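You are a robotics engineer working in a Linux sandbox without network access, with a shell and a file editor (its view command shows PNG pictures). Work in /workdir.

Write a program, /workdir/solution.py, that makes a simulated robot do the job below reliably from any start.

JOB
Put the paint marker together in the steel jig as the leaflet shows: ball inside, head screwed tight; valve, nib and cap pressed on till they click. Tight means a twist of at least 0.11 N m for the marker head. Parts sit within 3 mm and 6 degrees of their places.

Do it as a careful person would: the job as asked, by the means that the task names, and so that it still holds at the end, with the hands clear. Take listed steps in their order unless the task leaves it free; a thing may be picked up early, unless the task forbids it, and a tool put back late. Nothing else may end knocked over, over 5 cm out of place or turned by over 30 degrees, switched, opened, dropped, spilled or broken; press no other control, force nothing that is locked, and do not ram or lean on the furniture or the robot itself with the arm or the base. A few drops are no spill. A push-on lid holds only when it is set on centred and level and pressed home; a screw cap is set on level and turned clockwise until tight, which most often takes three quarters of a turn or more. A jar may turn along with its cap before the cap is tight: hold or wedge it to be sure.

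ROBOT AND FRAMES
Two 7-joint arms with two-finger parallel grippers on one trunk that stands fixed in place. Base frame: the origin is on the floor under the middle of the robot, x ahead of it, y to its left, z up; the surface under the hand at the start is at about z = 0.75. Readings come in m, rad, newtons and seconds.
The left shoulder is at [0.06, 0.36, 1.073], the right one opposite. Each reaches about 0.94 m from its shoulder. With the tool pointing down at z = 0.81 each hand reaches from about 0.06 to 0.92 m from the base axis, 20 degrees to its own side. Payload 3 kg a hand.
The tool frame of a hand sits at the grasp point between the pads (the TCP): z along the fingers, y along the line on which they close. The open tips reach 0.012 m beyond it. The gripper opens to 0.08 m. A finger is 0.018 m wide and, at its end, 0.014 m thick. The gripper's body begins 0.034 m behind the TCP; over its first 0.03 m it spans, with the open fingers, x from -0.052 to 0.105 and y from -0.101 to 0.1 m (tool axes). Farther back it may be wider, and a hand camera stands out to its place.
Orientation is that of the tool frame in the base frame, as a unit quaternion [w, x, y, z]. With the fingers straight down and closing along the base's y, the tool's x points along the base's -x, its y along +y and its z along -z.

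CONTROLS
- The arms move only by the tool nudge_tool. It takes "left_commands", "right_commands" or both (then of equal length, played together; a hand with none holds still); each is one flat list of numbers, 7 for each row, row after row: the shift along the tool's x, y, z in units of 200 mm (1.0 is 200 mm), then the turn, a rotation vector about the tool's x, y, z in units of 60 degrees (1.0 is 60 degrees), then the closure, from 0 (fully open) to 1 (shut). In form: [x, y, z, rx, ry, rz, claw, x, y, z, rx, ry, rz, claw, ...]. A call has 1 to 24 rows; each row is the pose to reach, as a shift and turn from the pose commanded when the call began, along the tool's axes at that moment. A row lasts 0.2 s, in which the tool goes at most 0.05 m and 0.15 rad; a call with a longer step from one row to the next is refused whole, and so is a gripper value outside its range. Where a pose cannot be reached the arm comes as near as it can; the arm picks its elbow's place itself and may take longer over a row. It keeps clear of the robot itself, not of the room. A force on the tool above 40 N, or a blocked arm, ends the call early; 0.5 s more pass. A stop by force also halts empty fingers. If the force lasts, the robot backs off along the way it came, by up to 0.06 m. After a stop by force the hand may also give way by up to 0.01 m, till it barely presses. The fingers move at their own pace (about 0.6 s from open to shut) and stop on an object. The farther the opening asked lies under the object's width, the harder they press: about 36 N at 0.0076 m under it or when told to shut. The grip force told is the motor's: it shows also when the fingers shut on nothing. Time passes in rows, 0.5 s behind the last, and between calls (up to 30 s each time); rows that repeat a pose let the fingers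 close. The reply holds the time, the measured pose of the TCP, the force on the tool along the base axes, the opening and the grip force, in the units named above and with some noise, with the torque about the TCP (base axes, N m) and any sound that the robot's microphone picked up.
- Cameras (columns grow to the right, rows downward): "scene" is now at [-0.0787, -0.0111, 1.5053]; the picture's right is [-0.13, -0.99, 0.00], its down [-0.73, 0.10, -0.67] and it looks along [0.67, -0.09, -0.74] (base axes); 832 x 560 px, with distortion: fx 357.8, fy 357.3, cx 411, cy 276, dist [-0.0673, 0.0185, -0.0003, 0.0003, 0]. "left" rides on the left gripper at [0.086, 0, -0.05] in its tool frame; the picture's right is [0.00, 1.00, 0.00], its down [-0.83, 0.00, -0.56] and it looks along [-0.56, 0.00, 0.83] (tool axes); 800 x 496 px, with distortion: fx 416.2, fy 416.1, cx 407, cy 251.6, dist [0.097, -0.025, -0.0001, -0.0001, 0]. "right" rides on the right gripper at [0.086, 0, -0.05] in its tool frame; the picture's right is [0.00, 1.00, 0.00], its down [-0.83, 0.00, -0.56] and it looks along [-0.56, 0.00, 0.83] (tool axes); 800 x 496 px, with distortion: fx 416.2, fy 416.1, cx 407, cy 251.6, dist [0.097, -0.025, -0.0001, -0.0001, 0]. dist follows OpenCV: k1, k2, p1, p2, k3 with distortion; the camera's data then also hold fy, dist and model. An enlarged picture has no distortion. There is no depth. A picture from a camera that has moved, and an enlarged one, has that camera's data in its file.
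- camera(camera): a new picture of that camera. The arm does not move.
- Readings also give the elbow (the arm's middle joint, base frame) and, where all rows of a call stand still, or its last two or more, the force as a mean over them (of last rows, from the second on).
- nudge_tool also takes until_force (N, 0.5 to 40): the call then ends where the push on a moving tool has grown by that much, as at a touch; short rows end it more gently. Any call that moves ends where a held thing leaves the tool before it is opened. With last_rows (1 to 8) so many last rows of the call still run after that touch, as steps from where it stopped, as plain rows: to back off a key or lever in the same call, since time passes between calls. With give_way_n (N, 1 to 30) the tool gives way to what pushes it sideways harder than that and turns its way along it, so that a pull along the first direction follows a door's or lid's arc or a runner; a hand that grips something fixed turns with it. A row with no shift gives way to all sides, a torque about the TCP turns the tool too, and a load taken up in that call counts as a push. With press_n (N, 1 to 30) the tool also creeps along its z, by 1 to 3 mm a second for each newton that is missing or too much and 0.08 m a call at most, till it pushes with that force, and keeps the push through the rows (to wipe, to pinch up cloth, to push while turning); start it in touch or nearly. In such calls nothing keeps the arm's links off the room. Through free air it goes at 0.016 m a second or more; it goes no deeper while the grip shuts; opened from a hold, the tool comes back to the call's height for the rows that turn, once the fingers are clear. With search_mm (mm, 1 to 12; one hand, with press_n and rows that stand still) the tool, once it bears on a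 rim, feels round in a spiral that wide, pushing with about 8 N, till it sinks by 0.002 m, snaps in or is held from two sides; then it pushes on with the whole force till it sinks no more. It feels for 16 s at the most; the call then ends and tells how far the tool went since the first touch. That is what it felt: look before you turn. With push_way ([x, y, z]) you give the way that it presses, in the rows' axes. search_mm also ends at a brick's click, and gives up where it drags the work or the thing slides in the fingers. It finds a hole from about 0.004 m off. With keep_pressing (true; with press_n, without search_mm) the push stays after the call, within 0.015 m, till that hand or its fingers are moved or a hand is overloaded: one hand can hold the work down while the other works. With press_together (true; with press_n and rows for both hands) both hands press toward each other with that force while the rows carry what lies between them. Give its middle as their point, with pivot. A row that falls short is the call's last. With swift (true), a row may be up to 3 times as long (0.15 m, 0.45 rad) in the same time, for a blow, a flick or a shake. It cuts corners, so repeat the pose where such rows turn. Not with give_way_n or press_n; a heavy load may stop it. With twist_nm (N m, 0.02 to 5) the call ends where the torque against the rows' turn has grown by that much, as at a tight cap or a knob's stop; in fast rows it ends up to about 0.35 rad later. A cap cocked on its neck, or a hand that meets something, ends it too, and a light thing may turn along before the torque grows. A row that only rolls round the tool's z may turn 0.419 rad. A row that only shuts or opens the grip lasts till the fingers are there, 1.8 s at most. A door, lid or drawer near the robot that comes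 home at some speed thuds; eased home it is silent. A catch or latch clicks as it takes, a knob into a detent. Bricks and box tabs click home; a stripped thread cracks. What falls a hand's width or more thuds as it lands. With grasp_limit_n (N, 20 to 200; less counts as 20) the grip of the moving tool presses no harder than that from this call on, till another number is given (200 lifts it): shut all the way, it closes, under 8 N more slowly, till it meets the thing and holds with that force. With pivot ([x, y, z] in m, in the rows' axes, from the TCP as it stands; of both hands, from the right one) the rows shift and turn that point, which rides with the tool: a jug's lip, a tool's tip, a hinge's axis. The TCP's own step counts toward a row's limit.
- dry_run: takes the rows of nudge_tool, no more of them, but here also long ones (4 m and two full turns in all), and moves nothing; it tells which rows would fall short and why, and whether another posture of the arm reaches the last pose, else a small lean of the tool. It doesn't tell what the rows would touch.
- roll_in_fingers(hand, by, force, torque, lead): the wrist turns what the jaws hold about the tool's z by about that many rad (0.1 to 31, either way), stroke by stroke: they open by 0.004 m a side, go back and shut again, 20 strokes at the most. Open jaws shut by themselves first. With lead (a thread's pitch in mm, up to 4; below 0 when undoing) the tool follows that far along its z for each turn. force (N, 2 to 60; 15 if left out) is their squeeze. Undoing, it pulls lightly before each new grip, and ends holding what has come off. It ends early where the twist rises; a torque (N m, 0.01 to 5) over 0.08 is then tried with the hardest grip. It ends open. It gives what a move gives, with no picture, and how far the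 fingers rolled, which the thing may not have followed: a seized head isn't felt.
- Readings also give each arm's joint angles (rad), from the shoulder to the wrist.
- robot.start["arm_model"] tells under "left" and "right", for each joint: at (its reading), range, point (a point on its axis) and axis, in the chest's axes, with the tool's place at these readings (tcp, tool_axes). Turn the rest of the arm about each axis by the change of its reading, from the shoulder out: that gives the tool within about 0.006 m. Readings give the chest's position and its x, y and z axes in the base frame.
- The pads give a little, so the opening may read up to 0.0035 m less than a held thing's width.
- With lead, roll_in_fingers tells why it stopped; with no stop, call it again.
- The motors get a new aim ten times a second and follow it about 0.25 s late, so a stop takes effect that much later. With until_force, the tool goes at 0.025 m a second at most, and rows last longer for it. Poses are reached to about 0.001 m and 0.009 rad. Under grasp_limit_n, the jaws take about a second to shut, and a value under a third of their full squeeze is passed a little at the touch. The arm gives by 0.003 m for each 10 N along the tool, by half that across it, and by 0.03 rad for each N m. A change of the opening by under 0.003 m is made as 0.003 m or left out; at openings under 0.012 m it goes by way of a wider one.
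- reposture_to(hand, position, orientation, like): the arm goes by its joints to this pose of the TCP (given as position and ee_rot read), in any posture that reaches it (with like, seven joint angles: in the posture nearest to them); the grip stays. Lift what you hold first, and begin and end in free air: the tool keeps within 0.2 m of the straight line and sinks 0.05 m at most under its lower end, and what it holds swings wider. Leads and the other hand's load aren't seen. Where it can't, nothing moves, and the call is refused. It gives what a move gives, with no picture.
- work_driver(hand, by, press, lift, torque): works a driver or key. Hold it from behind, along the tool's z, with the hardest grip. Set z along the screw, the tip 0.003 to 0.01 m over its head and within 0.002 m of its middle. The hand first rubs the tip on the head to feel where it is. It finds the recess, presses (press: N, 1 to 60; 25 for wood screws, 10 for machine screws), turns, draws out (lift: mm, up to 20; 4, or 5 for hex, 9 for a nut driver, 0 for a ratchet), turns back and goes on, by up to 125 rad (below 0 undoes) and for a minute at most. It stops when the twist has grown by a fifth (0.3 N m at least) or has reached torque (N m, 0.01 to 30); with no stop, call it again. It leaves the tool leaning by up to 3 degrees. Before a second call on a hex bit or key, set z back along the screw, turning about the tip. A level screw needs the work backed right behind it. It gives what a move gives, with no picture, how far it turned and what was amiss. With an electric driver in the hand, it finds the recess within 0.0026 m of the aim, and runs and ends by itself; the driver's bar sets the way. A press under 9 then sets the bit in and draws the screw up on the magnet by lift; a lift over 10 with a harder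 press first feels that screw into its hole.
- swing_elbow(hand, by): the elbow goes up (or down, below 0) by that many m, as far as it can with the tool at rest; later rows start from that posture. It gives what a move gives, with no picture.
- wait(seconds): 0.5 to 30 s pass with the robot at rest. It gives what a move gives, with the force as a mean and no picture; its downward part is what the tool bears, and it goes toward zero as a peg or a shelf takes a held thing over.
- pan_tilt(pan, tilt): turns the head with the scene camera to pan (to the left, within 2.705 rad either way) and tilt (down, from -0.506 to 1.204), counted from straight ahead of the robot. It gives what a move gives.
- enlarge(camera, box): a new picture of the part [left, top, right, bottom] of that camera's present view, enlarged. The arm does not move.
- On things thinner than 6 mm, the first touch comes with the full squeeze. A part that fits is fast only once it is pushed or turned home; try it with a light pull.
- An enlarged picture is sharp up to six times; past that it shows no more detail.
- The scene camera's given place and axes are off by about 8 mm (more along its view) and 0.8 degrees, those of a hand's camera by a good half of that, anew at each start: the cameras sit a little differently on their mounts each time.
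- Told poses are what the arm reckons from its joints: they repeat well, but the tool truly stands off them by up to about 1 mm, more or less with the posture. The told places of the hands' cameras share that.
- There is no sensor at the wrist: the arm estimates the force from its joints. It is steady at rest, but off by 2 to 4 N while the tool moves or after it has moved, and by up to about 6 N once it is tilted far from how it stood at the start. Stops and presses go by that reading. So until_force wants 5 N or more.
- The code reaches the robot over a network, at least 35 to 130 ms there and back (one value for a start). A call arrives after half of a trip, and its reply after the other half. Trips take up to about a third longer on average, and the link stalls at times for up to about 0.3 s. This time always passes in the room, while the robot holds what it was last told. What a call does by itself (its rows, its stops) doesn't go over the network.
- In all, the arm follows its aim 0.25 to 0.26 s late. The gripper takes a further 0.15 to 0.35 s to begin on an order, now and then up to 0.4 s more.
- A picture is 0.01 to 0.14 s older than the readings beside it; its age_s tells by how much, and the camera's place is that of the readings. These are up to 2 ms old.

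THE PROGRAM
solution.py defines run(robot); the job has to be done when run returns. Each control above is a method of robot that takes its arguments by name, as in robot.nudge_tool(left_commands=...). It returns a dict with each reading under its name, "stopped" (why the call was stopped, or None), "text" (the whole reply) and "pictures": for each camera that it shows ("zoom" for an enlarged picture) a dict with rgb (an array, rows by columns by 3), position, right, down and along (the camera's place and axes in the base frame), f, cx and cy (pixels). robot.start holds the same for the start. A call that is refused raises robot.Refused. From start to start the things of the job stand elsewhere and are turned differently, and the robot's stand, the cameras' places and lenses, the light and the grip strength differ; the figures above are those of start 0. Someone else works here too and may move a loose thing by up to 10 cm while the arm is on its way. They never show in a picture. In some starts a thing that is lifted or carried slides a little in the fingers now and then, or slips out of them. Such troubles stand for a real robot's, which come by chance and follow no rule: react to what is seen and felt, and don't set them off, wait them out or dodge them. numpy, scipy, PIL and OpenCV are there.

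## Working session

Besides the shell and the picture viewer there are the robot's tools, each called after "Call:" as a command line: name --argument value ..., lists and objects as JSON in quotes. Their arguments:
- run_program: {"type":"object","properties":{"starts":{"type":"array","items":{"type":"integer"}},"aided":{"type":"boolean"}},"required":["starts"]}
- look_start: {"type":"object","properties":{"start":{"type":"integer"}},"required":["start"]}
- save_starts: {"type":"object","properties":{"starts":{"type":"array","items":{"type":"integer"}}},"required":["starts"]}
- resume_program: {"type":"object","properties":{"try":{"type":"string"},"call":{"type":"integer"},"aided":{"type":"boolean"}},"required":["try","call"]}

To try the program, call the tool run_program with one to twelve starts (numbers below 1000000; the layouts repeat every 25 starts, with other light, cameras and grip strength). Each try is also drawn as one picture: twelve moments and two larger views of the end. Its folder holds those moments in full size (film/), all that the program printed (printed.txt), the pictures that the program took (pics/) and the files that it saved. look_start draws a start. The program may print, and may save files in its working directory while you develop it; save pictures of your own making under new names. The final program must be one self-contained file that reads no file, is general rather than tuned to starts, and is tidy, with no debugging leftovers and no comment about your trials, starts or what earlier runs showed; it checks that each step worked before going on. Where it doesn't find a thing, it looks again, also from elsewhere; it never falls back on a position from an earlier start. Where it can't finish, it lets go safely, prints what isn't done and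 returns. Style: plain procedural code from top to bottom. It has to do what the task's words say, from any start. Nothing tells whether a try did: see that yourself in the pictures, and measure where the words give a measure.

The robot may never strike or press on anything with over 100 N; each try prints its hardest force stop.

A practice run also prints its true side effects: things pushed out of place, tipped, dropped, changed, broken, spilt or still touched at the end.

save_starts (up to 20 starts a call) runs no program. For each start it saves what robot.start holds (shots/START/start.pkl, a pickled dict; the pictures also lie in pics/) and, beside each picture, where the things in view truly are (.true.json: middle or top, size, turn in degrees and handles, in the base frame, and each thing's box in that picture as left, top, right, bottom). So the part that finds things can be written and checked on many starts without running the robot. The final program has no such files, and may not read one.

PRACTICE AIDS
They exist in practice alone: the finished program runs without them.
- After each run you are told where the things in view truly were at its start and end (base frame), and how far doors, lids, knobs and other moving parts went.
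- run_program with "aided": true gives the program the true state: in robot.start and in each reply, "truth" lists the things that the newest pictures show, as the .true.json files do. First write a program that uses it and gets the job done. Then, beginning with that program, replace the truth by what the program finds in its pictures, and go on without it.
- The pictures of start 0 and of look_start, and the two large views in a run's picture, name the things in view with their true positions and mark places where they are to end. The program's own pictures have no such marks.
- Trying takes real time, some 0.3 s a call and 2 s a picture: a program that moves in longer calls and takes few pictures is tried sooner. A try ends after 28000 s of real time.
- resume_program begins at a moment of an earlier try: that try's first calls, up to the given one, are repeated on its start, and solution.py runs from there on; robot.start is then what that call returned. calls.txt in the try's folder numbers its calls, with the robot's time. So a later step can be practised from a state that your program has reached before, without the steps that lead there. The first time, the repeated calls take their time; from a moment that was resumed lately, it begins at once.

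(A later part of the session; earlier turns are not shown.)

```bash
cd /workdir && ls && wc -l p*.py dev_*.py && cat mk.sh
```

```text
__pycache__
ana1.py
base.py
data.py
dev_common.py
dev_motion.py
dev_run.py
devlib.py
ex1.py
ex2.py
ex3.py
ex4.py
ex5.py
ex6.py
ex7.py
exlib.py
mk.sh
mont.py
offl.py
p1_core.py
p2_edges.py
p2a_shapes.py
p2b_models.py
p2c_tones.py
p2d_find.py
p3_robot.py
p4_plan.py
p5_fit.py
p5_search.py
p6_job.py
pics
runs
shots
solution.py
start0
t1.py
t10.py
t11.py
t12.py
t13.py
t14.py
t15.py
t16.py
t17.py
t18.py
t19.py
t2.py
t20.py
t2b.py
t3.py
t4.py
t5.py
t6.py
t7.py
t8.py
t9.py
tab.py
tmp
  127 p1_core.py
   98 p2_edges.py
   92 p2a_shapes.py
   15 p2b_models.py
   33 p2c_tones.py
  127 p2d_find.py
  187 p3_robot.py
  353 p4_plan.py
  145 p5_fit.py
  147 p5_search.py
  404 p6_job.py
   46 dev_common.py
   27 dev_motion.py
    2 dev_run.py
 1803 total
#!/bin/bash
cd /workdir
cat p1_core.py p2a_shapes.py p2b_models.py p2c_tones.py p2_edges.py p2d_find.py p3_robot.py p4_plan.py p5_search.py p5_fit.py p6_job.py "$@" > solution.py
python3 -m py_compile solution.py
```

```bash
cd /workdir && cat p1_core.py p3_robot.py
```

```text
import itertools

import cv2
import numpy as np
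from scipy.spatial.transform import Rotation

MM = 0.001
UP = np.array([0.0, 0.0, 1.0])
DOWN = np.diag([-1.0, 1.0, -1.0])
HANDS = ("left", "right")
SIDE = {"left": 1.0, "right": -1.0}

state = {}


# ---------------------------------------------------------------- geometry

def unit(v):
    v = np.asarray(v, float)
    return v / np.maximum(np.linalg.norm(v, axis=-1, keepdims=True), 1e-12)


def turn(vector):
    return Rotation.from_rotvec(vector).as_matrix()


def about(axis, degrees):
    return turn(np.multiply.outer(np.radians(degrees), np.eye(3)["xyz".index(axis)]))


def turn_vector(R):
    return Rotation.from_matrix(R).as_rotvec()


def pose(R, p):
    R, p = np.asarray(R, float), np.asarray(p, float)
    T = np.zeros(np.broadcast_shapes(R.shape[:-2], p.shape[:-1]) + (4, 4))
    T[..., :3, :3], T[..., :3, 3], T[..., 3, 3] = R, p, 1.0
    return T


def shift(v):
    return pose(np.eye(3), v)


def turned_about(point, R):
    return pose(R, point - R @ point)


def inverse(T):
    return np.linalg.inv(T)


def apply(T, points):
    return np.asarray(points, float) @ T[:3, :3].T + T[:3, 3]


def swing(a, b):
    """The shortest turn that takes direction a to direction b."""
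    axis = np.cross(a, b)
    if np.linalg.norm(axis) < 1e-9:
        axis = np.cross(a, [0.6, 0.8, 0.1])
    return turn(unit(axis) * np.arccos(np.clip(unit(a) @ unit(b), -1, 1)))


def angle(a, b):
    return np.degrees(np.arccos(np.clip(np.sum(unit(a) * unit(b), axis=-1), -1, 1)))


# -------------------------------------------------------------- kinematics

def load_arms(start):
    chest = pose(np.array(start["chest axes"]).T, start["chest position"])
    state["arm"] = {}
    for hand in HANDS:
        m = start["arm_model"][hand]
        state["arm"][hand] = {
            "at": np.array(m["at"]), "range": np.array(m["range"]),
            "point": apply(chest, m["point"]), "axis": unit(np.array(m["axis"]) @ chest[:3, :3].T),
            "tool": chest @ pose(turn(turn_vector(np.array(m["tool_axes"]).T)), m["tcp"])}


def forward(hand, q):
    """Tool poses, joint points and joint axes for rows of joint angles."""
    arm = state["arm"][hand]
    R, t = np.tile(np.eye(3), (len(q), 1, 1)), np.zeros((len(q), 3))
    points, axes = np.zeros((2, len(q), 7, 3))
    for j in range(7):
        points[:, j], axes[:, j] = R @ arm["point"][j] + t, R @ arm["axis"][j]
        R = R @ turn(np.outer(q[:, j] - arm["at"][j], arm["axis"][j]))
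        t = points[:, j] - R @ arm["point"][j]
    return pose(R, t) @ arm["tool"], points, axes


def solve(hand, goals, seed=None, steps=40):
    """Joint angles for tool poses, elbow up; with the strain of each posture (inf: out of reach)."""
    arm = state["arm"][hand]
    low, high = arm["range"][:, 0] + 0.12, arm["range"][:, 1] - 0.12
    low[3] = 0.58
    if seed is None:
        out = goals[:, :3, 3] - 0.15 * goals[:, :3, 2] - arm["point"][0]
        q = np.tile([0.0, 0.3, 0.0, 1.9, 0.0, 0.9, 0.0], (len(goals), 1))
        q[:, 0] = np.arctan2(out[:, 1], out[:, 0]) * np.sign(arm["axis"][0, 2])
        T, _, axes = forward(hand, q)
        x = np.array([swing(g[:3, 2], t[:3, 2]) @ g[:3, 0] for g, t in zip(goals, T)])
        roll = np.arctan2(np.sum(np.cross(T[:, :3, 0], x) * axes[:, 6], 1), np.sum(T[:, :3, 0] * x, 1))
        middle = arm["range"][6].mean()
        q[:, 6] = (roll - middle + np.pi) % (2 * np.pi) - np.pi + middle
    else:
        q = np.array(np.broadcast_to(seed, (len(goals), 7)))
    for step in range(steps + 1):
        T, points, axes = forward(hand, q)
        miss = np.hstack([goals[:, :3, 3] - T[:, :3, 3],
                          0.3 * turn_vector(goals[:, :3, :3] @ T[:, :3, :3].transpose(0, 2, 1))])
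        J = np.concatenate([np.cross(axes, T[:, None, :3, 3] - points), 0.3 * axes], 2).transpose(0, 2, 1)
        JJ = J @ J.transpose(0, 2, 1)
        if step == steps:
            break
        rest = -0.15 * q * [0, 0, 1, 0, 0.3, 0, 0] * (seed is None and step < steps - 10)
        push = np.linalg.solve(JJ + 3e-4 * np.eye(6), miss[..., None] - J @ rest[..., None])
        dq = (J.transpose(0, 2, 1) @ push)[..., 0] + rest
        q = np.clip(q + dq / np.maximum(1, np.abs(dq).max(1, keepdims=True) / 0.4), low, high)
    room = np.minimum(q - low, high - q)
    agility = np.sqrt(np.maximum(np.linalg.eigvalsh(JJ)[:, 0], 0))
    strain = (np.maximum(0, 1 - room / 0.45) ** 2).sum(1) + 2 * np.maximum(0, 1 - agility / 0.08) ** 2
    strain += 0.15 * (q[:, 2] ** 2 + q[:, 4] ** 2)
    return q, np.where(np.linalg.norm(miss, axis=1) < 1.0 * MM, strain, np.inf)


# ------------------------------------------------------------ robot orders

def order(name, **arguments):
    reply = getattr(state["robot"], name)(**arguments)
    if "left_position" in reply:
        state["reply"] = reply
    state["clicks"] += any("snap" in line or "click" in line for line in reply["text"].split("\n") if "heard" in line)
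    return reply


def other(hand):
    return HANDS[1 - HANDS.index(hand)]


def tool(hand):
    w, x, y, z = state["reply"][hand + "_ee_rot"]
    return pose(Rotation.from_quat([x, y, z, w]).as_matrix(), state["reply"][hand + "_position"])


def joints(hand):
    return np.array(state["reply"][hand + "_joint angles"])


def width(hand):
    return state["reply"][hand + "_grip_width"]


def force(hand):
    return np.array(state["reply"][hand + "_contact_force"])


def between(a, b, step):
    """Poses on the straight way from a to b, b included, no more than step (m) and a row's turn apart."""
    way, swivel = b[:3, 3] - a[:3, 3], turn_vector(b[:3, :3] @ a[:3, :3].T)
    n = int(max(np.linalg.norm(way) / step, np.linalg.norm(swivel) / 0.13)) + 1
    share = np.arange(1, n + 1)[:, None] / n
    return pose(turn(share * swivel) @ a[:3, :3], a[:3, 3] + share * way)


def nudge(hand, poses, **options):
    steps = inverse(tool(hand)) @ np.array(poses)
    rows = np.c_[steps[:, :3, 3] / 0.2, turn_vector(steps[:, :3, :3]) / np.radians(60),
                 np.full(len(steps), state["closure"][hand])]
    return order("nudge_tool", **{hand + "_commands": rows.ravel().tolist()}, **options)


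def follow(hand, path, step=0.04, **options):
    """Takes the tool through the poses of a path; True unless something stopped it."""
    path = list(path)
    while path:
        rows, last = [], tool(hand)
        while path and len(rows) < 20:
            rows.append(between(last, path[0], step)[0])
            last = rows[-1]
            if np.allclose(last, path[0], atol=1e-6):
                path.pop(0)
        if nudge(hand, rows + rows[-1:], **options)["stopped"]:
            return False
        if np.linalg.norm(tool(hand)[:3, 3] - last[:3, 3]) > 0.01 or gap_angle(tool(hand), last) > 4:
            return False
    return True


def gap_angle(a, b):
    return np.degrees(np.linalg.norm(turn_vector(a[:3, :3] @ b[:3, :3].T)))


def move_exactly(hand, goal, step=0.04, **options):
    arrived = follow(hand, [goal], step, **options)
    for _ in range(2):
        if arrived and np.linalg.norm(tool(hand)[:3, 3] - goal[:3, 3]) > 0.45 * MM:
            arrived = follow(hand, [goal])
    return arrived


def creep(hand, goal):
    """Goes slowly to a pose, or till it touches something; returns how far it is from the pose."""
    if not move_exactly(hand, goal, 2 * MM, until_force=7):
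        nudge(hand, [shift(-1.0 * MM * unit(goal[:3, 3] - tool(hand)[:3, 3])) @ tool(hand)] * 2)
    return np.linalg.norm(tool(hand)[:3, 3] - goal[:3, 3])


def set_fingers(hand, opening):
    state["closure"][hand] = float(np.clip(1 - opening / 0.08, 0, 1))
    for _ in range(3):
        before = width(hand)
        nudge(hand, [tool(hand)])
        if abs(width(hand) - opening) < 1.5 * MM or abs(width(hand) - before) < 0.5 * MM:
            return


# ----------------------------------------------------------------- cameras

# Corners of a finger (mm; y from the face of its pad), and the stretches of edge between them.
FINGER = {"T": (6.35, 4.2, 12.25), "A": (8.1, 14.43, 11.43), "B": (8.3, 9.47, 10.82), "C": (8.45, 9.4, -4.72),
          "D": (8.3, 14.4, -4.67), "E": (8.67, 8.03, -4.9), "F": (-3.65, 8.0, -4.94), "G": (8.48, 15.6, -4.83),
          "H": (9.15, 19.56, -11.76)}
FINGER_EDGES = [("TB", 0, 0.9), ("BC", 0.12, 0.95), ("AD", 0.15, 0.95), ("EF", 0.1, 0.95), ("GH", 0.1, 0.95),
                ("CE", 0.25, 0.8), ("DG", 0.25, 0.8)]
FINGER_BLOCKS = [[(x, y, z) for x in (-9, 9) for y in (-0.5, 15) for z in (-5, 12.5)],
                 [(x, y, z) for x in (-10.5, 10.5) for y, z in ((7, -5), (16, -5), (5, -34), (28, -34), (22, -14))]]
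FRAME = np.array([800, 496])


def on_finger(points, side, opening):
    return (np.array(points, float) * MM + [0, opening / 2, 0]) * [1, side, 1]


def on_edge(pair, share):
    return (1 - share) * np.array(FINGER[pair[0]]) + share * np.array(FINGER[pair[1]])


def told_eye(picture):
    axes = np.array([picture["right"], picture["down"], picture["along"]]).T
    return pose(turn(turn_vector(axes)), picture["position"])


def eye_of(hand):
    return tool(hand) @ state["camera"][hand]["mount"]


def enlarge(hand, box):
    """A view of a box of a hand camera's picture, with the fingers masked."""
    camera = state["camera"][hand]
    picture = order("enlarge", camera=hand, box=[int(round(edge)) for edge in box])["pictures"]["zoom"]
    lens = {"eye": camera["mount"], "f": picture["f"], "centre": np.array([picture["cx"], picture["cy"]])}
    free = np.ones(picture["rgb"].shape[:2], np.float32)
    for side in (-1, 1):
        for block in FINGER_BLOCKS:
            corners = project(lens, on_finger(block, side, width(hand)))
            cv2.fillConvexPoly(free, cv2.convexHull(np.round(corners).astype(np.int32)), 0)
    return make_view(picture["rgb"] * camera["gain"], eye_of(hand), lens["f"], lens["centre"], free)


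def look_at(hand, points, border=8 * MM):
    """The closest view of these points from where the hand is; None if their middle is out of sight."""
    camera = state["camera"][hand]
    seen = apply(inverse(eye_of(hand)), points)
    xy = seen[:, :2] / np.maximum(seen[:, 2:], 0.02)
    pixels = camera["centre"] + camera["f"] * xy * (1 + camera["bend"] * np.minimum((xy ** 2).sum(1, keepdims=True), 1))
    centre = (pixels.min(0) + pixels.max(0)) / 2
    if np.any(centre < 0) or np.any(centre > FRAME):
        return None
    size = np.ptp(pixels, axis=0) + 2 * border * camera["f"] / seen[:, 2].mean()
    size = FRAME * np.clip((size / FRAME).max(), 1 / 6, 1)
    corner = np.clip(centre - size / 2, 0, FRAME - size)
    return enlarge(hand, np.r_[corner, corner + size])


def finger_edges(T, view, reach):
    return segments([on_finger([on_edge(pair, a), on_edge(pair, b)], side, view["opening"])
                     for side in (-1, 1) for pair, a, b in FINGER_EDGES], 0.5 * MM)


def calibrate(hand, picture, start_tool):
    """Finds how the camera truly sits on the hand, and its colour cast, from the fingers in its picture."""
    told = inverse(start_tool) @ told_eye(picture)
    camera = {"mount": told, "gain": np.float32(1 / 255), "f": picture["f"],
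              "centre": np.array([picture["cx"], picture["cy"]]), "bend": picture.get("dist", [0])[0]}
    state["camera"][hand] = camera
    views = []
    for opening, sides in ((0.08, [-1]), (0.08, [1]), (0.012, [-1, 1])):
        set_fingers(hand, opening)
        corners = np.vstack([on_finger(list(FINGER.values()), side, width(hand)) for side in sides])
        view = look_at(hand, apply(tool(hand), corners), 9 * MM)
        views.append(dict(view, eye=told, opening=width(hand), free=np.ones_like(view["free"]), sides=sides))
    set_fingers(hand, 0.08)
    borders = [(on_edge("BC", share), (0, 0.9, 0)) for share in np.linspace(0.06, 0.94, 5)]
    borders += [(on_edge("EF", share), (0, 0.7, 0)) for share in (0.12, 0.3)] + [((8.3, 6.5, 10.9), (0, 0, 1.1))]
    places, lighter = np.array(borders).transpose(1, 0, 2)
    shifts = np.stack(np.meshgrid(*[np.arange(-14, 14.1, 0.7) * MM] * 3), -1).reshape(-1, 1, 3)
    score = -20 * (shifts ** 2).sum((1, 2))
    for view in views:
        grey = cv2.GaussianBlur(view["rgb"].mean(2), (0, 0), view["f"] / 260)
        for side, sign in [(side, sign) for side in view["sides"] for sign in (-1, 1)]:
            pixels = project(view, shifts + on_finger(places + sign * lighter, side, view["opening"]))
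            score += sign * np.concatenate([sample(grey, some).mean(1) for some in np.array_split(pixels, 4)])
    T, support = fit_edges(finger_edges, shift(shifts[score.argmax(), 0]), views,
                           np.array([1.0, 0.8, 0.5, 0.4, 0.3, 0.3]) * MM, (0.003,) * 3 + (0.006,) * 3)
    camera["mount"] = inverse(T) @ told
    flank = np.linspace(on_edge("BC", 0.2), on_edge("BC", 0.8), 20) + [0, 2.5, 0]
    white = np.mean([np.median(sample(view["rgb"], project(view, apply(T, on_finger(flank, side, view["opening"])))), 0)
                     for view in views for side in view["sides"]], 0)
    camera["gain"] = (white.mean() / white / 255).astype(np.float32)
    return support
```

```bash
cd /workdir && cat p4_plan.py
```

```text
# --------------------------------------------------------------- clearance

def post(radius, height, half=(0, 0)):
    return [solid([(0, 0), (radius, 0), (radius, height), (0, height)], "board", half)]


# What stands on and round the board, from the middle of its underside, with how much it may be grazed (m).
ON_BOARD = [
    (shift([0, 0, -0.001]), post(0.01, 8, (155, 90)), 1.0 * MM),
    (shift([-0.06, 0.05, 0]), post(12.5, 16), 1.5 * MM),
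    (shift([0.08, 0.055, 0]), post(8.5, 16), 1.5 * MM),
    (shift([0.132, 0.02, 0]), post(14, 22), 1.5 * MM),
]
WORKPLACE = ON_BOARD + [
    (pose(about("x", 27.0), [0.02, -0.35, -0.03]), post(10, 320, (210, 55)), -0.01),
    (shift([-0.162, -0.261, 0]), post(38, 46), -0.008),
    (shift([0.378, -0.101, 0]), post(45, 90), -0.008),
    (shift([0.365, -0.315, 0]), post(120, 130), -0.008),
    (shift([0.73, 0, 0]), post(10, 150, (300, 600)), -0.008),
]
LEAST_GAP = 2.6 * MM


def grid(xs, ys, zs, radius):
    points = np.stack(np.meshgrid(xs, ys, zs), -1).reshape(-1, 3)
    return np.c_[points, np.full(len(points), radius)] * MM


def gripper(opening):
    """The hand as balls (x, y, z, radius) in the tool's frame."""
    finger = np.vstack([grid(np.linspace(-9, 9, 5), [0, 7, 14.5], [12.5, 8, 3.5, -1, -5], 0),
                        grid([-8, 0, 8], [11, 16], [-12], 3), grid([-8, 0, 8], [10, 21], [-20, -28], 4)])
    fingers = [(finger + [0, opening / 2, 0, 0]) * [1, side, 1, 1] for side in (-1, 1)]
    across = np.linspace(-93, 93, 12)
    body = [grid([-16, 0, 16], across, [-42], 10), grid([-43, 43], across, [-53], 11),
            grid([-30, 30], [-90, 90], [-75, -100], 22), grid([-36], [-45, 0, 45], [-85], 20),
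            grid([62], np.linspace(-45, 45, 5), [-55], 13), grid([79], np.linspace(-45, 45, 5), [-61], 13),
            grid([96], np.linspace(-45, 45, 5), [-69], 13), grid([85], [-30, 30], [-95], 30),
            grid([0], [0], [-110, -160, -210], 65)]
    return np.vstack(fingers + body)


def arm_balls(hand, q):
    """The forearm and wrist as balls, for rows of joint angles."""
    _, points, axes = forward(hand, q)
    share, aside, radius = np.array([(0, 0, 0.1), (0.25, 0, 0.09), (0.5, 0, 0.08), (0.75, 0, 0.07), (1, 0, 0.07)] + [
        (share, aside, 0.06) for share in (0.7, 1) for aside in (-0.07, 0.07)]).T[..., None]
    centres = points[:, None, 3] * (1 - share) + points[:, None, 4] * share + axes[:, None, 5] * aside
    return np.concatenate([centres, np.broadcast_to(radius, centres.shape[:2] + (1,))], 2)


def carried(poses, balls):
    centres = np.einsum("nij,kj->nki", poses[:, :3, :3], balls[:, :3]) + poses[:, None, :3, 3]
    return np.concatenate([centres, np.broadcast_to(balls[:, 3:], centres.shape[:2] + (1,))], 2)


def obstacles(wanted=None):
    things = [(state["board"] @ T, shape, graze) for T, shape, graze in WORKPLACE] if state["board"] is not None else []
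    return things + [(T, SHAPES[name], 2.2 * MM * (name == wanted)) for name, T in state["at"].items()]


def clearance(balls, things):
    """For each row of balls, the least gap to the table and the things; up to 5 cm."""
    gaps = np.minimum(balls[..., 2] - balls[..., 3] - TABLE_Z + 2 * MM, 0.05)
    for T, shape, graze in things:
        local = apply(inverse(T), balls[..., :3])
        extent = np.abs(surface(shape)).max(0)
        near = np.all(np.abs(local) < extent + 0.05 + balls[..., 3:], -1)
        gaps[near] = np.minimum(gaps[near], distance(shape, local[near]) - balls[near][:, 3] + graze)
    return gaps.min(1)


def arm_clearance(hand, q):
    """Gaps of the forearm to the things, and of the whole arm to the other arm."""
    coarse = grid([0, 50], [-45, 45], [-70], 70)
    own, others = (np.concatenate([arm_balls(h, angles), carried(forward(h, angles)[0], coarse)], 1)
                   for h, angles in ((hand, q), (other(hand), joints(other(hand))[None])))
    apart = np.linalg.norm(own[:, :, None, :3] - others[0, :, :3], axis=3) - own[:, :, None, 3] - others[0, :, 3]
    return np.minimum(clearance(own[:, :-len(coarse)], obstacles()), apart.min((1, 2)))


# ------------------------------------------------------------------ travel

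def hull(hand):
    """The hand with what it holds, as balls."""
    balls = gripper(width(hand))
    if state["held"].get(hand):
        name, in_hand = state["held"][hand]
        points = apply(in_hand, surface(SHAPES[name])[::5])
        balls = np.vstack([balls, np.c_[points, np.zeros(len(points))]])
    return balls


def glide(hand, q, goal):
    """Goes by the joints to a posture and its pose, in legs short enough to keep to the planned way."""
    first = joints(hand)
    legs = int(np.max(np.abs(q - first) * [1.3, 2, 1.3, 2, 1.3, 1.3, 0.3])) + 1
    for leg in range(1, legs + 1):
        like = first + (q - first) * leg / legs
        T = goal if leg == legs else forward(hand, like[None])[0][0]
        x, y, z, w = Rotation.from_matrix(T[:3, :3]).as_quat()
        try:
            if order("reposture_to", hand=hand, position=T[:3, 3].tolist(), orientation=[w, x, y, z],
                     like=like.tolist())["stopped"]:
                return False
        except state["robot"].Refused:
            if not follow(hand, forward(hand, np.linspace(joints(hand), like, 12))[0][1:]):
                return False
    return True


def travel(hand, goal, q=None):
    """Goes to a pose through free air: up as far as needed, across by the joints, and down."""
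    if q is None:
        q = solve(hand, goal[None])[0][0]
    balls, things, best = hull(hand), obstacles(), None
    for height in (0, 0.93, 0.98, 1.03, 1.08, 1.14, 1.2, 1.28):
        ends = np.array([tool(hand), goal])
        raised = ends[:, 2, 3] < height
        ends[raised, 2, 3] = height
        high = np.array([joints(hand), q])
        if raised.any():
            high[raised] = solve(hand, ends[raised], high[raised], 15)[0]
            ends[raised] = forward(hand, high[raised])[0]
        way = np.linspace(*high, int(np.abs(high[1] - high[0]).max() / 0.05) + 3)
        gap = min(clearance(carried(forward(hand, way)[0], balls), things).min(), arm_clearance(hand, way).min())
        if best is None or gap > best[0] + 2 * MM:
            best = (gap, ends, high, raised)
        if gap > 0.03:
            break
    gap, ends, high, raised = best
    if gap < 5 * MM or (raised[0] and not follow(hand, [ends[0]])):
        return False
    if np.abs(high[1] - joints(hand)).max() < 0.15:
        return follow(hand, [ends[1], goal])
    return glide(hand, high[1], ends[1]) and (not raised[1] or follow(hand, [goal]))


def park(hand):
    goal = pose(DOWN, [0.3, 0.4 * SIDE[hand], 1.15])
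    return np.linalg.norm(tool(hand)[:3, 3] - goal[:3, 3]) < 0.02 or travel(hand, goal)


# ------------------------------------------------------- choosing the grasp

# Heights on each part for the pads' lowest corner, the best first (mm).
HOLD = {"barrel": (58, 66, 48), "ball": (1, 2.5), "valve": (14.8, 17), "ring": (1, 3, -2), "head": (7, 13, 1),
        "nib": (17.5, 20), "cap": (16, 21, 26, 9, 3)}
# Height of each part's underside over the barrel's: where it first meets the marker, and where it is home (mm).
MOUTH = {"barrel": 24, "ball": 101, "valve": 99, "ring": 113, "head": 110, "nib": 132, "cap": 152.5}
HOME = {"barrel": 0, "ball": 101, "valve": 87, "ring": 101, "head": 86.7, "nib": 117.5, "cap": 117.3}
THREAD_LENGTH = 6
POCKET_FLOOR = 12 * MM
PAD_MIDDLE = 3.75 * MM
STAND_OFF = 0.08
LEANS = (-90, -75, -60, -50, -40, -30, -15, 0, 15, 30, 45, 60, 75, 90)
ASIDES = (-7.5, -5, -2.5, 0, 2.5, 5, 7.5)


def settled(name, T):
    """The same pose with the freedom that the part's symmetry leaves taken out."""
    if name == "ball":
        return shift(middle(name, T) - HEIGHT[name] / 2 * UP)
    if name == "ring" and T[2, 2] < 0:
        T = flipped(name, T)
    if name != "ring" and angle(T[:3, 2], UP) < 2.5:
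        R = swing(T[:3, 2], UP) @ T[:3, :3]
        T = pose(R, apply(T, HEIGHT[name] * UP) - HEIGHT[name] * UP)
    if name in ("jig", "barrel"):
        return T
    y = unit(np.cross(T[:3, 2], UP if abs(T[2, 2]) < 0.98 else [1.0, 0, 0]))
    return pose(np.array([np.cross(y, T[:3, 2]), y, T[:3, 2]]).T, T[:3, 3])


def span(name, low, high, spin):
    """The part's greatest width between two heights (mm), along its y when turned by spin."""
    heights = np.linspace(low, high, 40) * MM
    return 2 * max(np.interp(heights, body["profile"][:, 1], body["profile"][:, 0], 0, 0).max()
                   + body["half"][int(spin % 180 == 0)] for body in SHAPES[name])


def grasps(name, lows, leans, play, skew=0.0):
    """Ways to hold a part across its axis, each with the tool's pose in the part's frame.

    With skew (degrees) the fingers come down askew, and the part turns to suit them as they shut.
    """
    ways = []
    spins = {spin: pose(about("z", spin), [0, 0, 0]) for spin in range(0, 360, 90 if name == "barrel" else 15)}
    for low, lean, aside in itertools.product(lows, leans, ASIDES):
        R = about("y", float(lean)) @ DOWN
        across, half = np.abs(R[::2, ::2]) @ [9, 8.75]
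        if abs(aside) > across - 3.7:
            continue
        grasp = pose(R, np.array([aside, 0, low + half]) * MM - PAD_MIDDLE * R[:, 2])
        cost = 1.5 * (aside / across) ** 2 + 0.5 * abs(lean) / 45 + 0.4 * (lean > 0) + 0.5 * (lean > 30) + 0.3 * (low != lows[0])
        widths = {spin: span(name, low, low + 2 * half, spin) for spin in (0, 90)}
        askew = turned_about((low + half) * MM * UP, about("x", skew)) @ grasp
        for spin, spun in spins.items():
            side = spin % 180 * (name == "barrel")
            ways.append({"grasp": spun @ grasp, "approach": spun @ askew, "kind": (low, lean, aside, side),
                         "span": widths[side], "opening": widths[side] + 2 * play, "cost": cost})
    return ways


def loose_grasps(name, skew):
    """Ways to hold a part only to move it aside: anywhere across it, or by its two ends."""
    lows = [share * HEIGHT[name] / MM - 10 for share in (0.5, 0.35, 0.65, 0.2, 0.8)]
    ways = grasps(name, lows, range(-165, 181, 15), (3 + abs(skew) / 6) * MM, skew)
    ways = [dict(way, cost=0.5 * (way["kind"][2] / 5) ** 2 + 0.3 * (way["kind"][0] != lows[0])) for way in ways]
    backs = {"valve": (3, 5), "ring": (3, 5), "nib": (3, 5), "head": (7,), "cap": (7,)}.get(name, ()) * (skew == 0)
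    for spin, aside, back in itertools.product(range(0, 360, 15), ASIDES if name == "nib" else ASIDES[1:-1], backs):
        for R in about("z", float(spin)) @ about("x", [90.0, -90.0]):
            grasp = pose(R, HEIGHT[name] / 2 * UP + R @ [aside * MM, 0, -PAD_MIDDLE - back * MM])
            ways.append({"grasp": grasp, "approach": grasp, "kind": (aside, "ends", back), "span": HEIGHT[name],
                         "opening": HEIGHT[name] + 6 * MM, "cost": 0.6 + 0.5 * (aside / 5) ** 2 + back / 15})
    return ways


def penalty(gap):
    return np.where(gap < LEAST_GAP, np.inf, 0.8 * np.maximum(0, 1 - gap / (8 * MM)) ** 2 + 0.2 * (1 - gap / 0.05))


def hand_cost(poses, opening, things):
    """How near the hand comes to things at these poses and on the way to them along its fingers."""
    gaps = np.full(len(poses), 0.05)
    for back in (0, 0.008, 0.02, 0.04, 0.06, STAND_OFF):
        free = gaps >= LEAST_GAP
        if free.any():
            balls = carried(poses[free] @ shift(-back * UP), gripper(0.08 if back == STAND_OFF else opening))
            gaps[free] = np.minimum(gaps[free], clearance(balls, things))
    return penalty(gaps)


def arm_cost(hand, poses, before):
    """Cost of the arm's postures at these poses and at those before them, with the latter postures."""
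    q, strain = solve(hand, poses)
    q_before, strain_before = solve(hand, before, q, 12)
    return strain + 0.5 * strain_before + penalty(clearance(arm_balls(hand, q), obstacles()) / 2), q_before


def seat(name, height):
    """Where a part is when its underside is that high (mm) on the marker's axis."""
    base = state["at"]["jig"] @ shift(POCKET_FLOOR * UP) if name == "barrel" else state["at"]["marker"]
    return base @ shift(height * MM * UP)


def landing(name):
    """How high (mm) a part's underside is when it has only been set on."""
    return HOME[name] + THREAD_LENGTH * (name == "head")


def fittings(name, way, hands):
    """For each hand, the best way to fit the part that it holds like this: cost, pose over the marker, posture."""
    turns = pose(about("z", np.arange(0, 360, 180.0 if name == "barrel" else 15.0)), [0, 0, 0]) @ way["grasp"]
    home = seat(name, landing(name) + 4 * (name == "ring")) @ turns
    above = seat(name, MOUTH[name] + 25) @ turns
    cost = hand_cost(home, way["opening"], [thing for thing in obstacles("marker") if thing[1] is not SHAPES[name]])
    free = np.flatnonzero(np.isfinite(cost))
    best = {hand: (np.inf, None, None) for hand in hands}
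    for hand in hands if len(free) else ():
        more, q = arm_cost(hand, home[free], above[free])
        k = np.argmin(cost[free] + more)
        best[hand] = (cost[free][k] + more[k], above[free][k], q[k])
    return best


def pickings(name, ways):
    """Those of the ways by which a hand can pick the part where it lies, the cheapest first."""
    poses = state["at"][name] @ np.array([way["approach"] for way in ways])
    openings = np.array([way["opening"] for way in ways])
    cost = np.array([way["cost"] for way in ways]) + 2 * poses[:, 2, 1] ** 2
    cost[(poses[:, 2, 2] > -0.55) | (np.abs(poses[:, 2, 1]) > 0.55)] = np.inf
    for opening in set(openings):
        same = (openings == opening) & np.isfinite(cost)
        cost[same] += hand_cost(poses[same], opening, obstacles(name))
    free = np.flatnonzero(np.isfinite(cost))
    found = []
    for hand in HANDS if len(free) else ():
        more, q = arm_cost(hand, poses[free], poses[free] @ shift(-STAND_OFF * UP))
        found += [dict(ways[k], hand=hand, pose=poses[k], q=angles,
                       cost=cost[k] + extra + 0.4 * (gap_angle(tool(hand), poses[k]) > 8))
                  for k, extra, angles in zip(free, more, q) if np.isfinite(extra)]
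    return sorted(found, key=lambda way: way["cost"])


def choose(name):
    """The best way to pick a part from which the same hand can fit it; None if there is none."""
    best, least, known = None, np.inf, {}
    for lows, play, extra in ((HOLD[name][:1], 4.5 * MM, 0.0), (HOLD[name], 2.8 * MM, 0.6)):
        for way in pickings(name, grasps(name, lows, LEANS, play)) if least > 3 else ():
            if way["cost"] + extra > least:
                break
            if way["kind"] not in known:
                known[way["kind"]] = fittings(name, way, HANDS)
            total = way["cost"] + extra + known[way["kind"]][way["hand"]][0]
            if total < least:
                best, least = dict(way, total=total), total
    return best


def free_places(hand):
    """A few places on the table or the board with the most room round them, for that hand."""
    cells = apply(state["board"], grid(range(-240, 101, 20), range(-160, 241, 20), [12], 0)[:, :3])
    edge = off_axis(ON_BOARD[0][1][0], apply(inverse(state["board"]), cells))
    room = np.min([np.abs(edge) + 0.012] + [distance(shape, apply(inverse(T), cells)) for T, shape, _ in obstacles()[1:]], 0)
    worth = np.minimum(room, 0.09) - 0.1 * np.linalg.norm(cells[:, :2] - [0.55, 0.15 * SIDE[hand]], axis=1)
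    cells[:, 2] = np.where(edge < 0, BOARD_Z, TABLE_Z)
    places = []
    for k in np.argsort(-worth):
        if len(places) < 3 and all(np.linalg.norm(cells[k] - place) > 0.07 for place in places):
            places.append(cells[k])
    return places


def placings(name, way):
    """Ways to set a held part down in a free place, standing if it can be, the cheapest first."""
    spins = range(0, 360, 90 if name == "barrel" else 10)
    rests = [np.eye(3)] + [about("y", 90.0) @ about("z", float(spin)) for spin in spins if name not in ("ball", "ring")]
    held = [R @ way["grasp"][:3, :3] for R in rests]
    rests = [R for R, H in zip(rests, held) if H[2, 2] < 0.1 and abs(H[2, 1]) < (0.1 if R[2, 2] < 0.5 else 1.1)]
    parts = []
    for R, place, yaw in itertools.product(rests, free_places(way["hand"]), range(0, 360, 30)):
        R = about("z", float(yaw)) @ R
        sunk = (surface(SHAPES[name]) @ R[2]).min()
        parts.append(pose(R, place - R @ (HEIGHT[name] / 2 * UP) * [1, 1, 0] - sunk * UP))
    if not parts:
        return []
    parts = np.array(parts)
    poses = shift(2 * MM * UP) @ parts @ way["grasp"]
    cost = hand_cost(poses, way["opening"], obstacles()) + (parts[:, 2, 2] < 0.5) * (2.0 if name == "barrel" else 0.5)
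    more, q = arm_cost(way["hand"], poses, shift(0.05 * UP) @ poses)
    return [{"part": parts[k], "q": q[k], "cost": cost[k] + more[k]}
            for k in np.argsort(cost + more) if np.isfinite(cost[k] + more[k])]


def choose_loose(name):
    """The best way to pick a part in order to set it down elsewhere; None if there is none."""
    best, least, tried = None, np.inf, set()
    ways = pickings(name, loose_grasps(name, 0))
    if not ways or ways[0]["cost"] > 4:
        ways = pickings(name, [way for skew in (0, -18, 18) for way in loose_grasps(name, skew)])
    for way in ways:
        kind = (way["hand"], way["kind"][1], way["kind"][-1])
        if way["cost"] > least or len(tried) > 11:
            break
        if kind not in tried:
            tried.add(kind)
            total = way["cost"] + min([placing["cost"] for placing in placings(name, way)] + [np.inf])
            if total < least:
                best, least = dict(way, total=total), total
    return best
```

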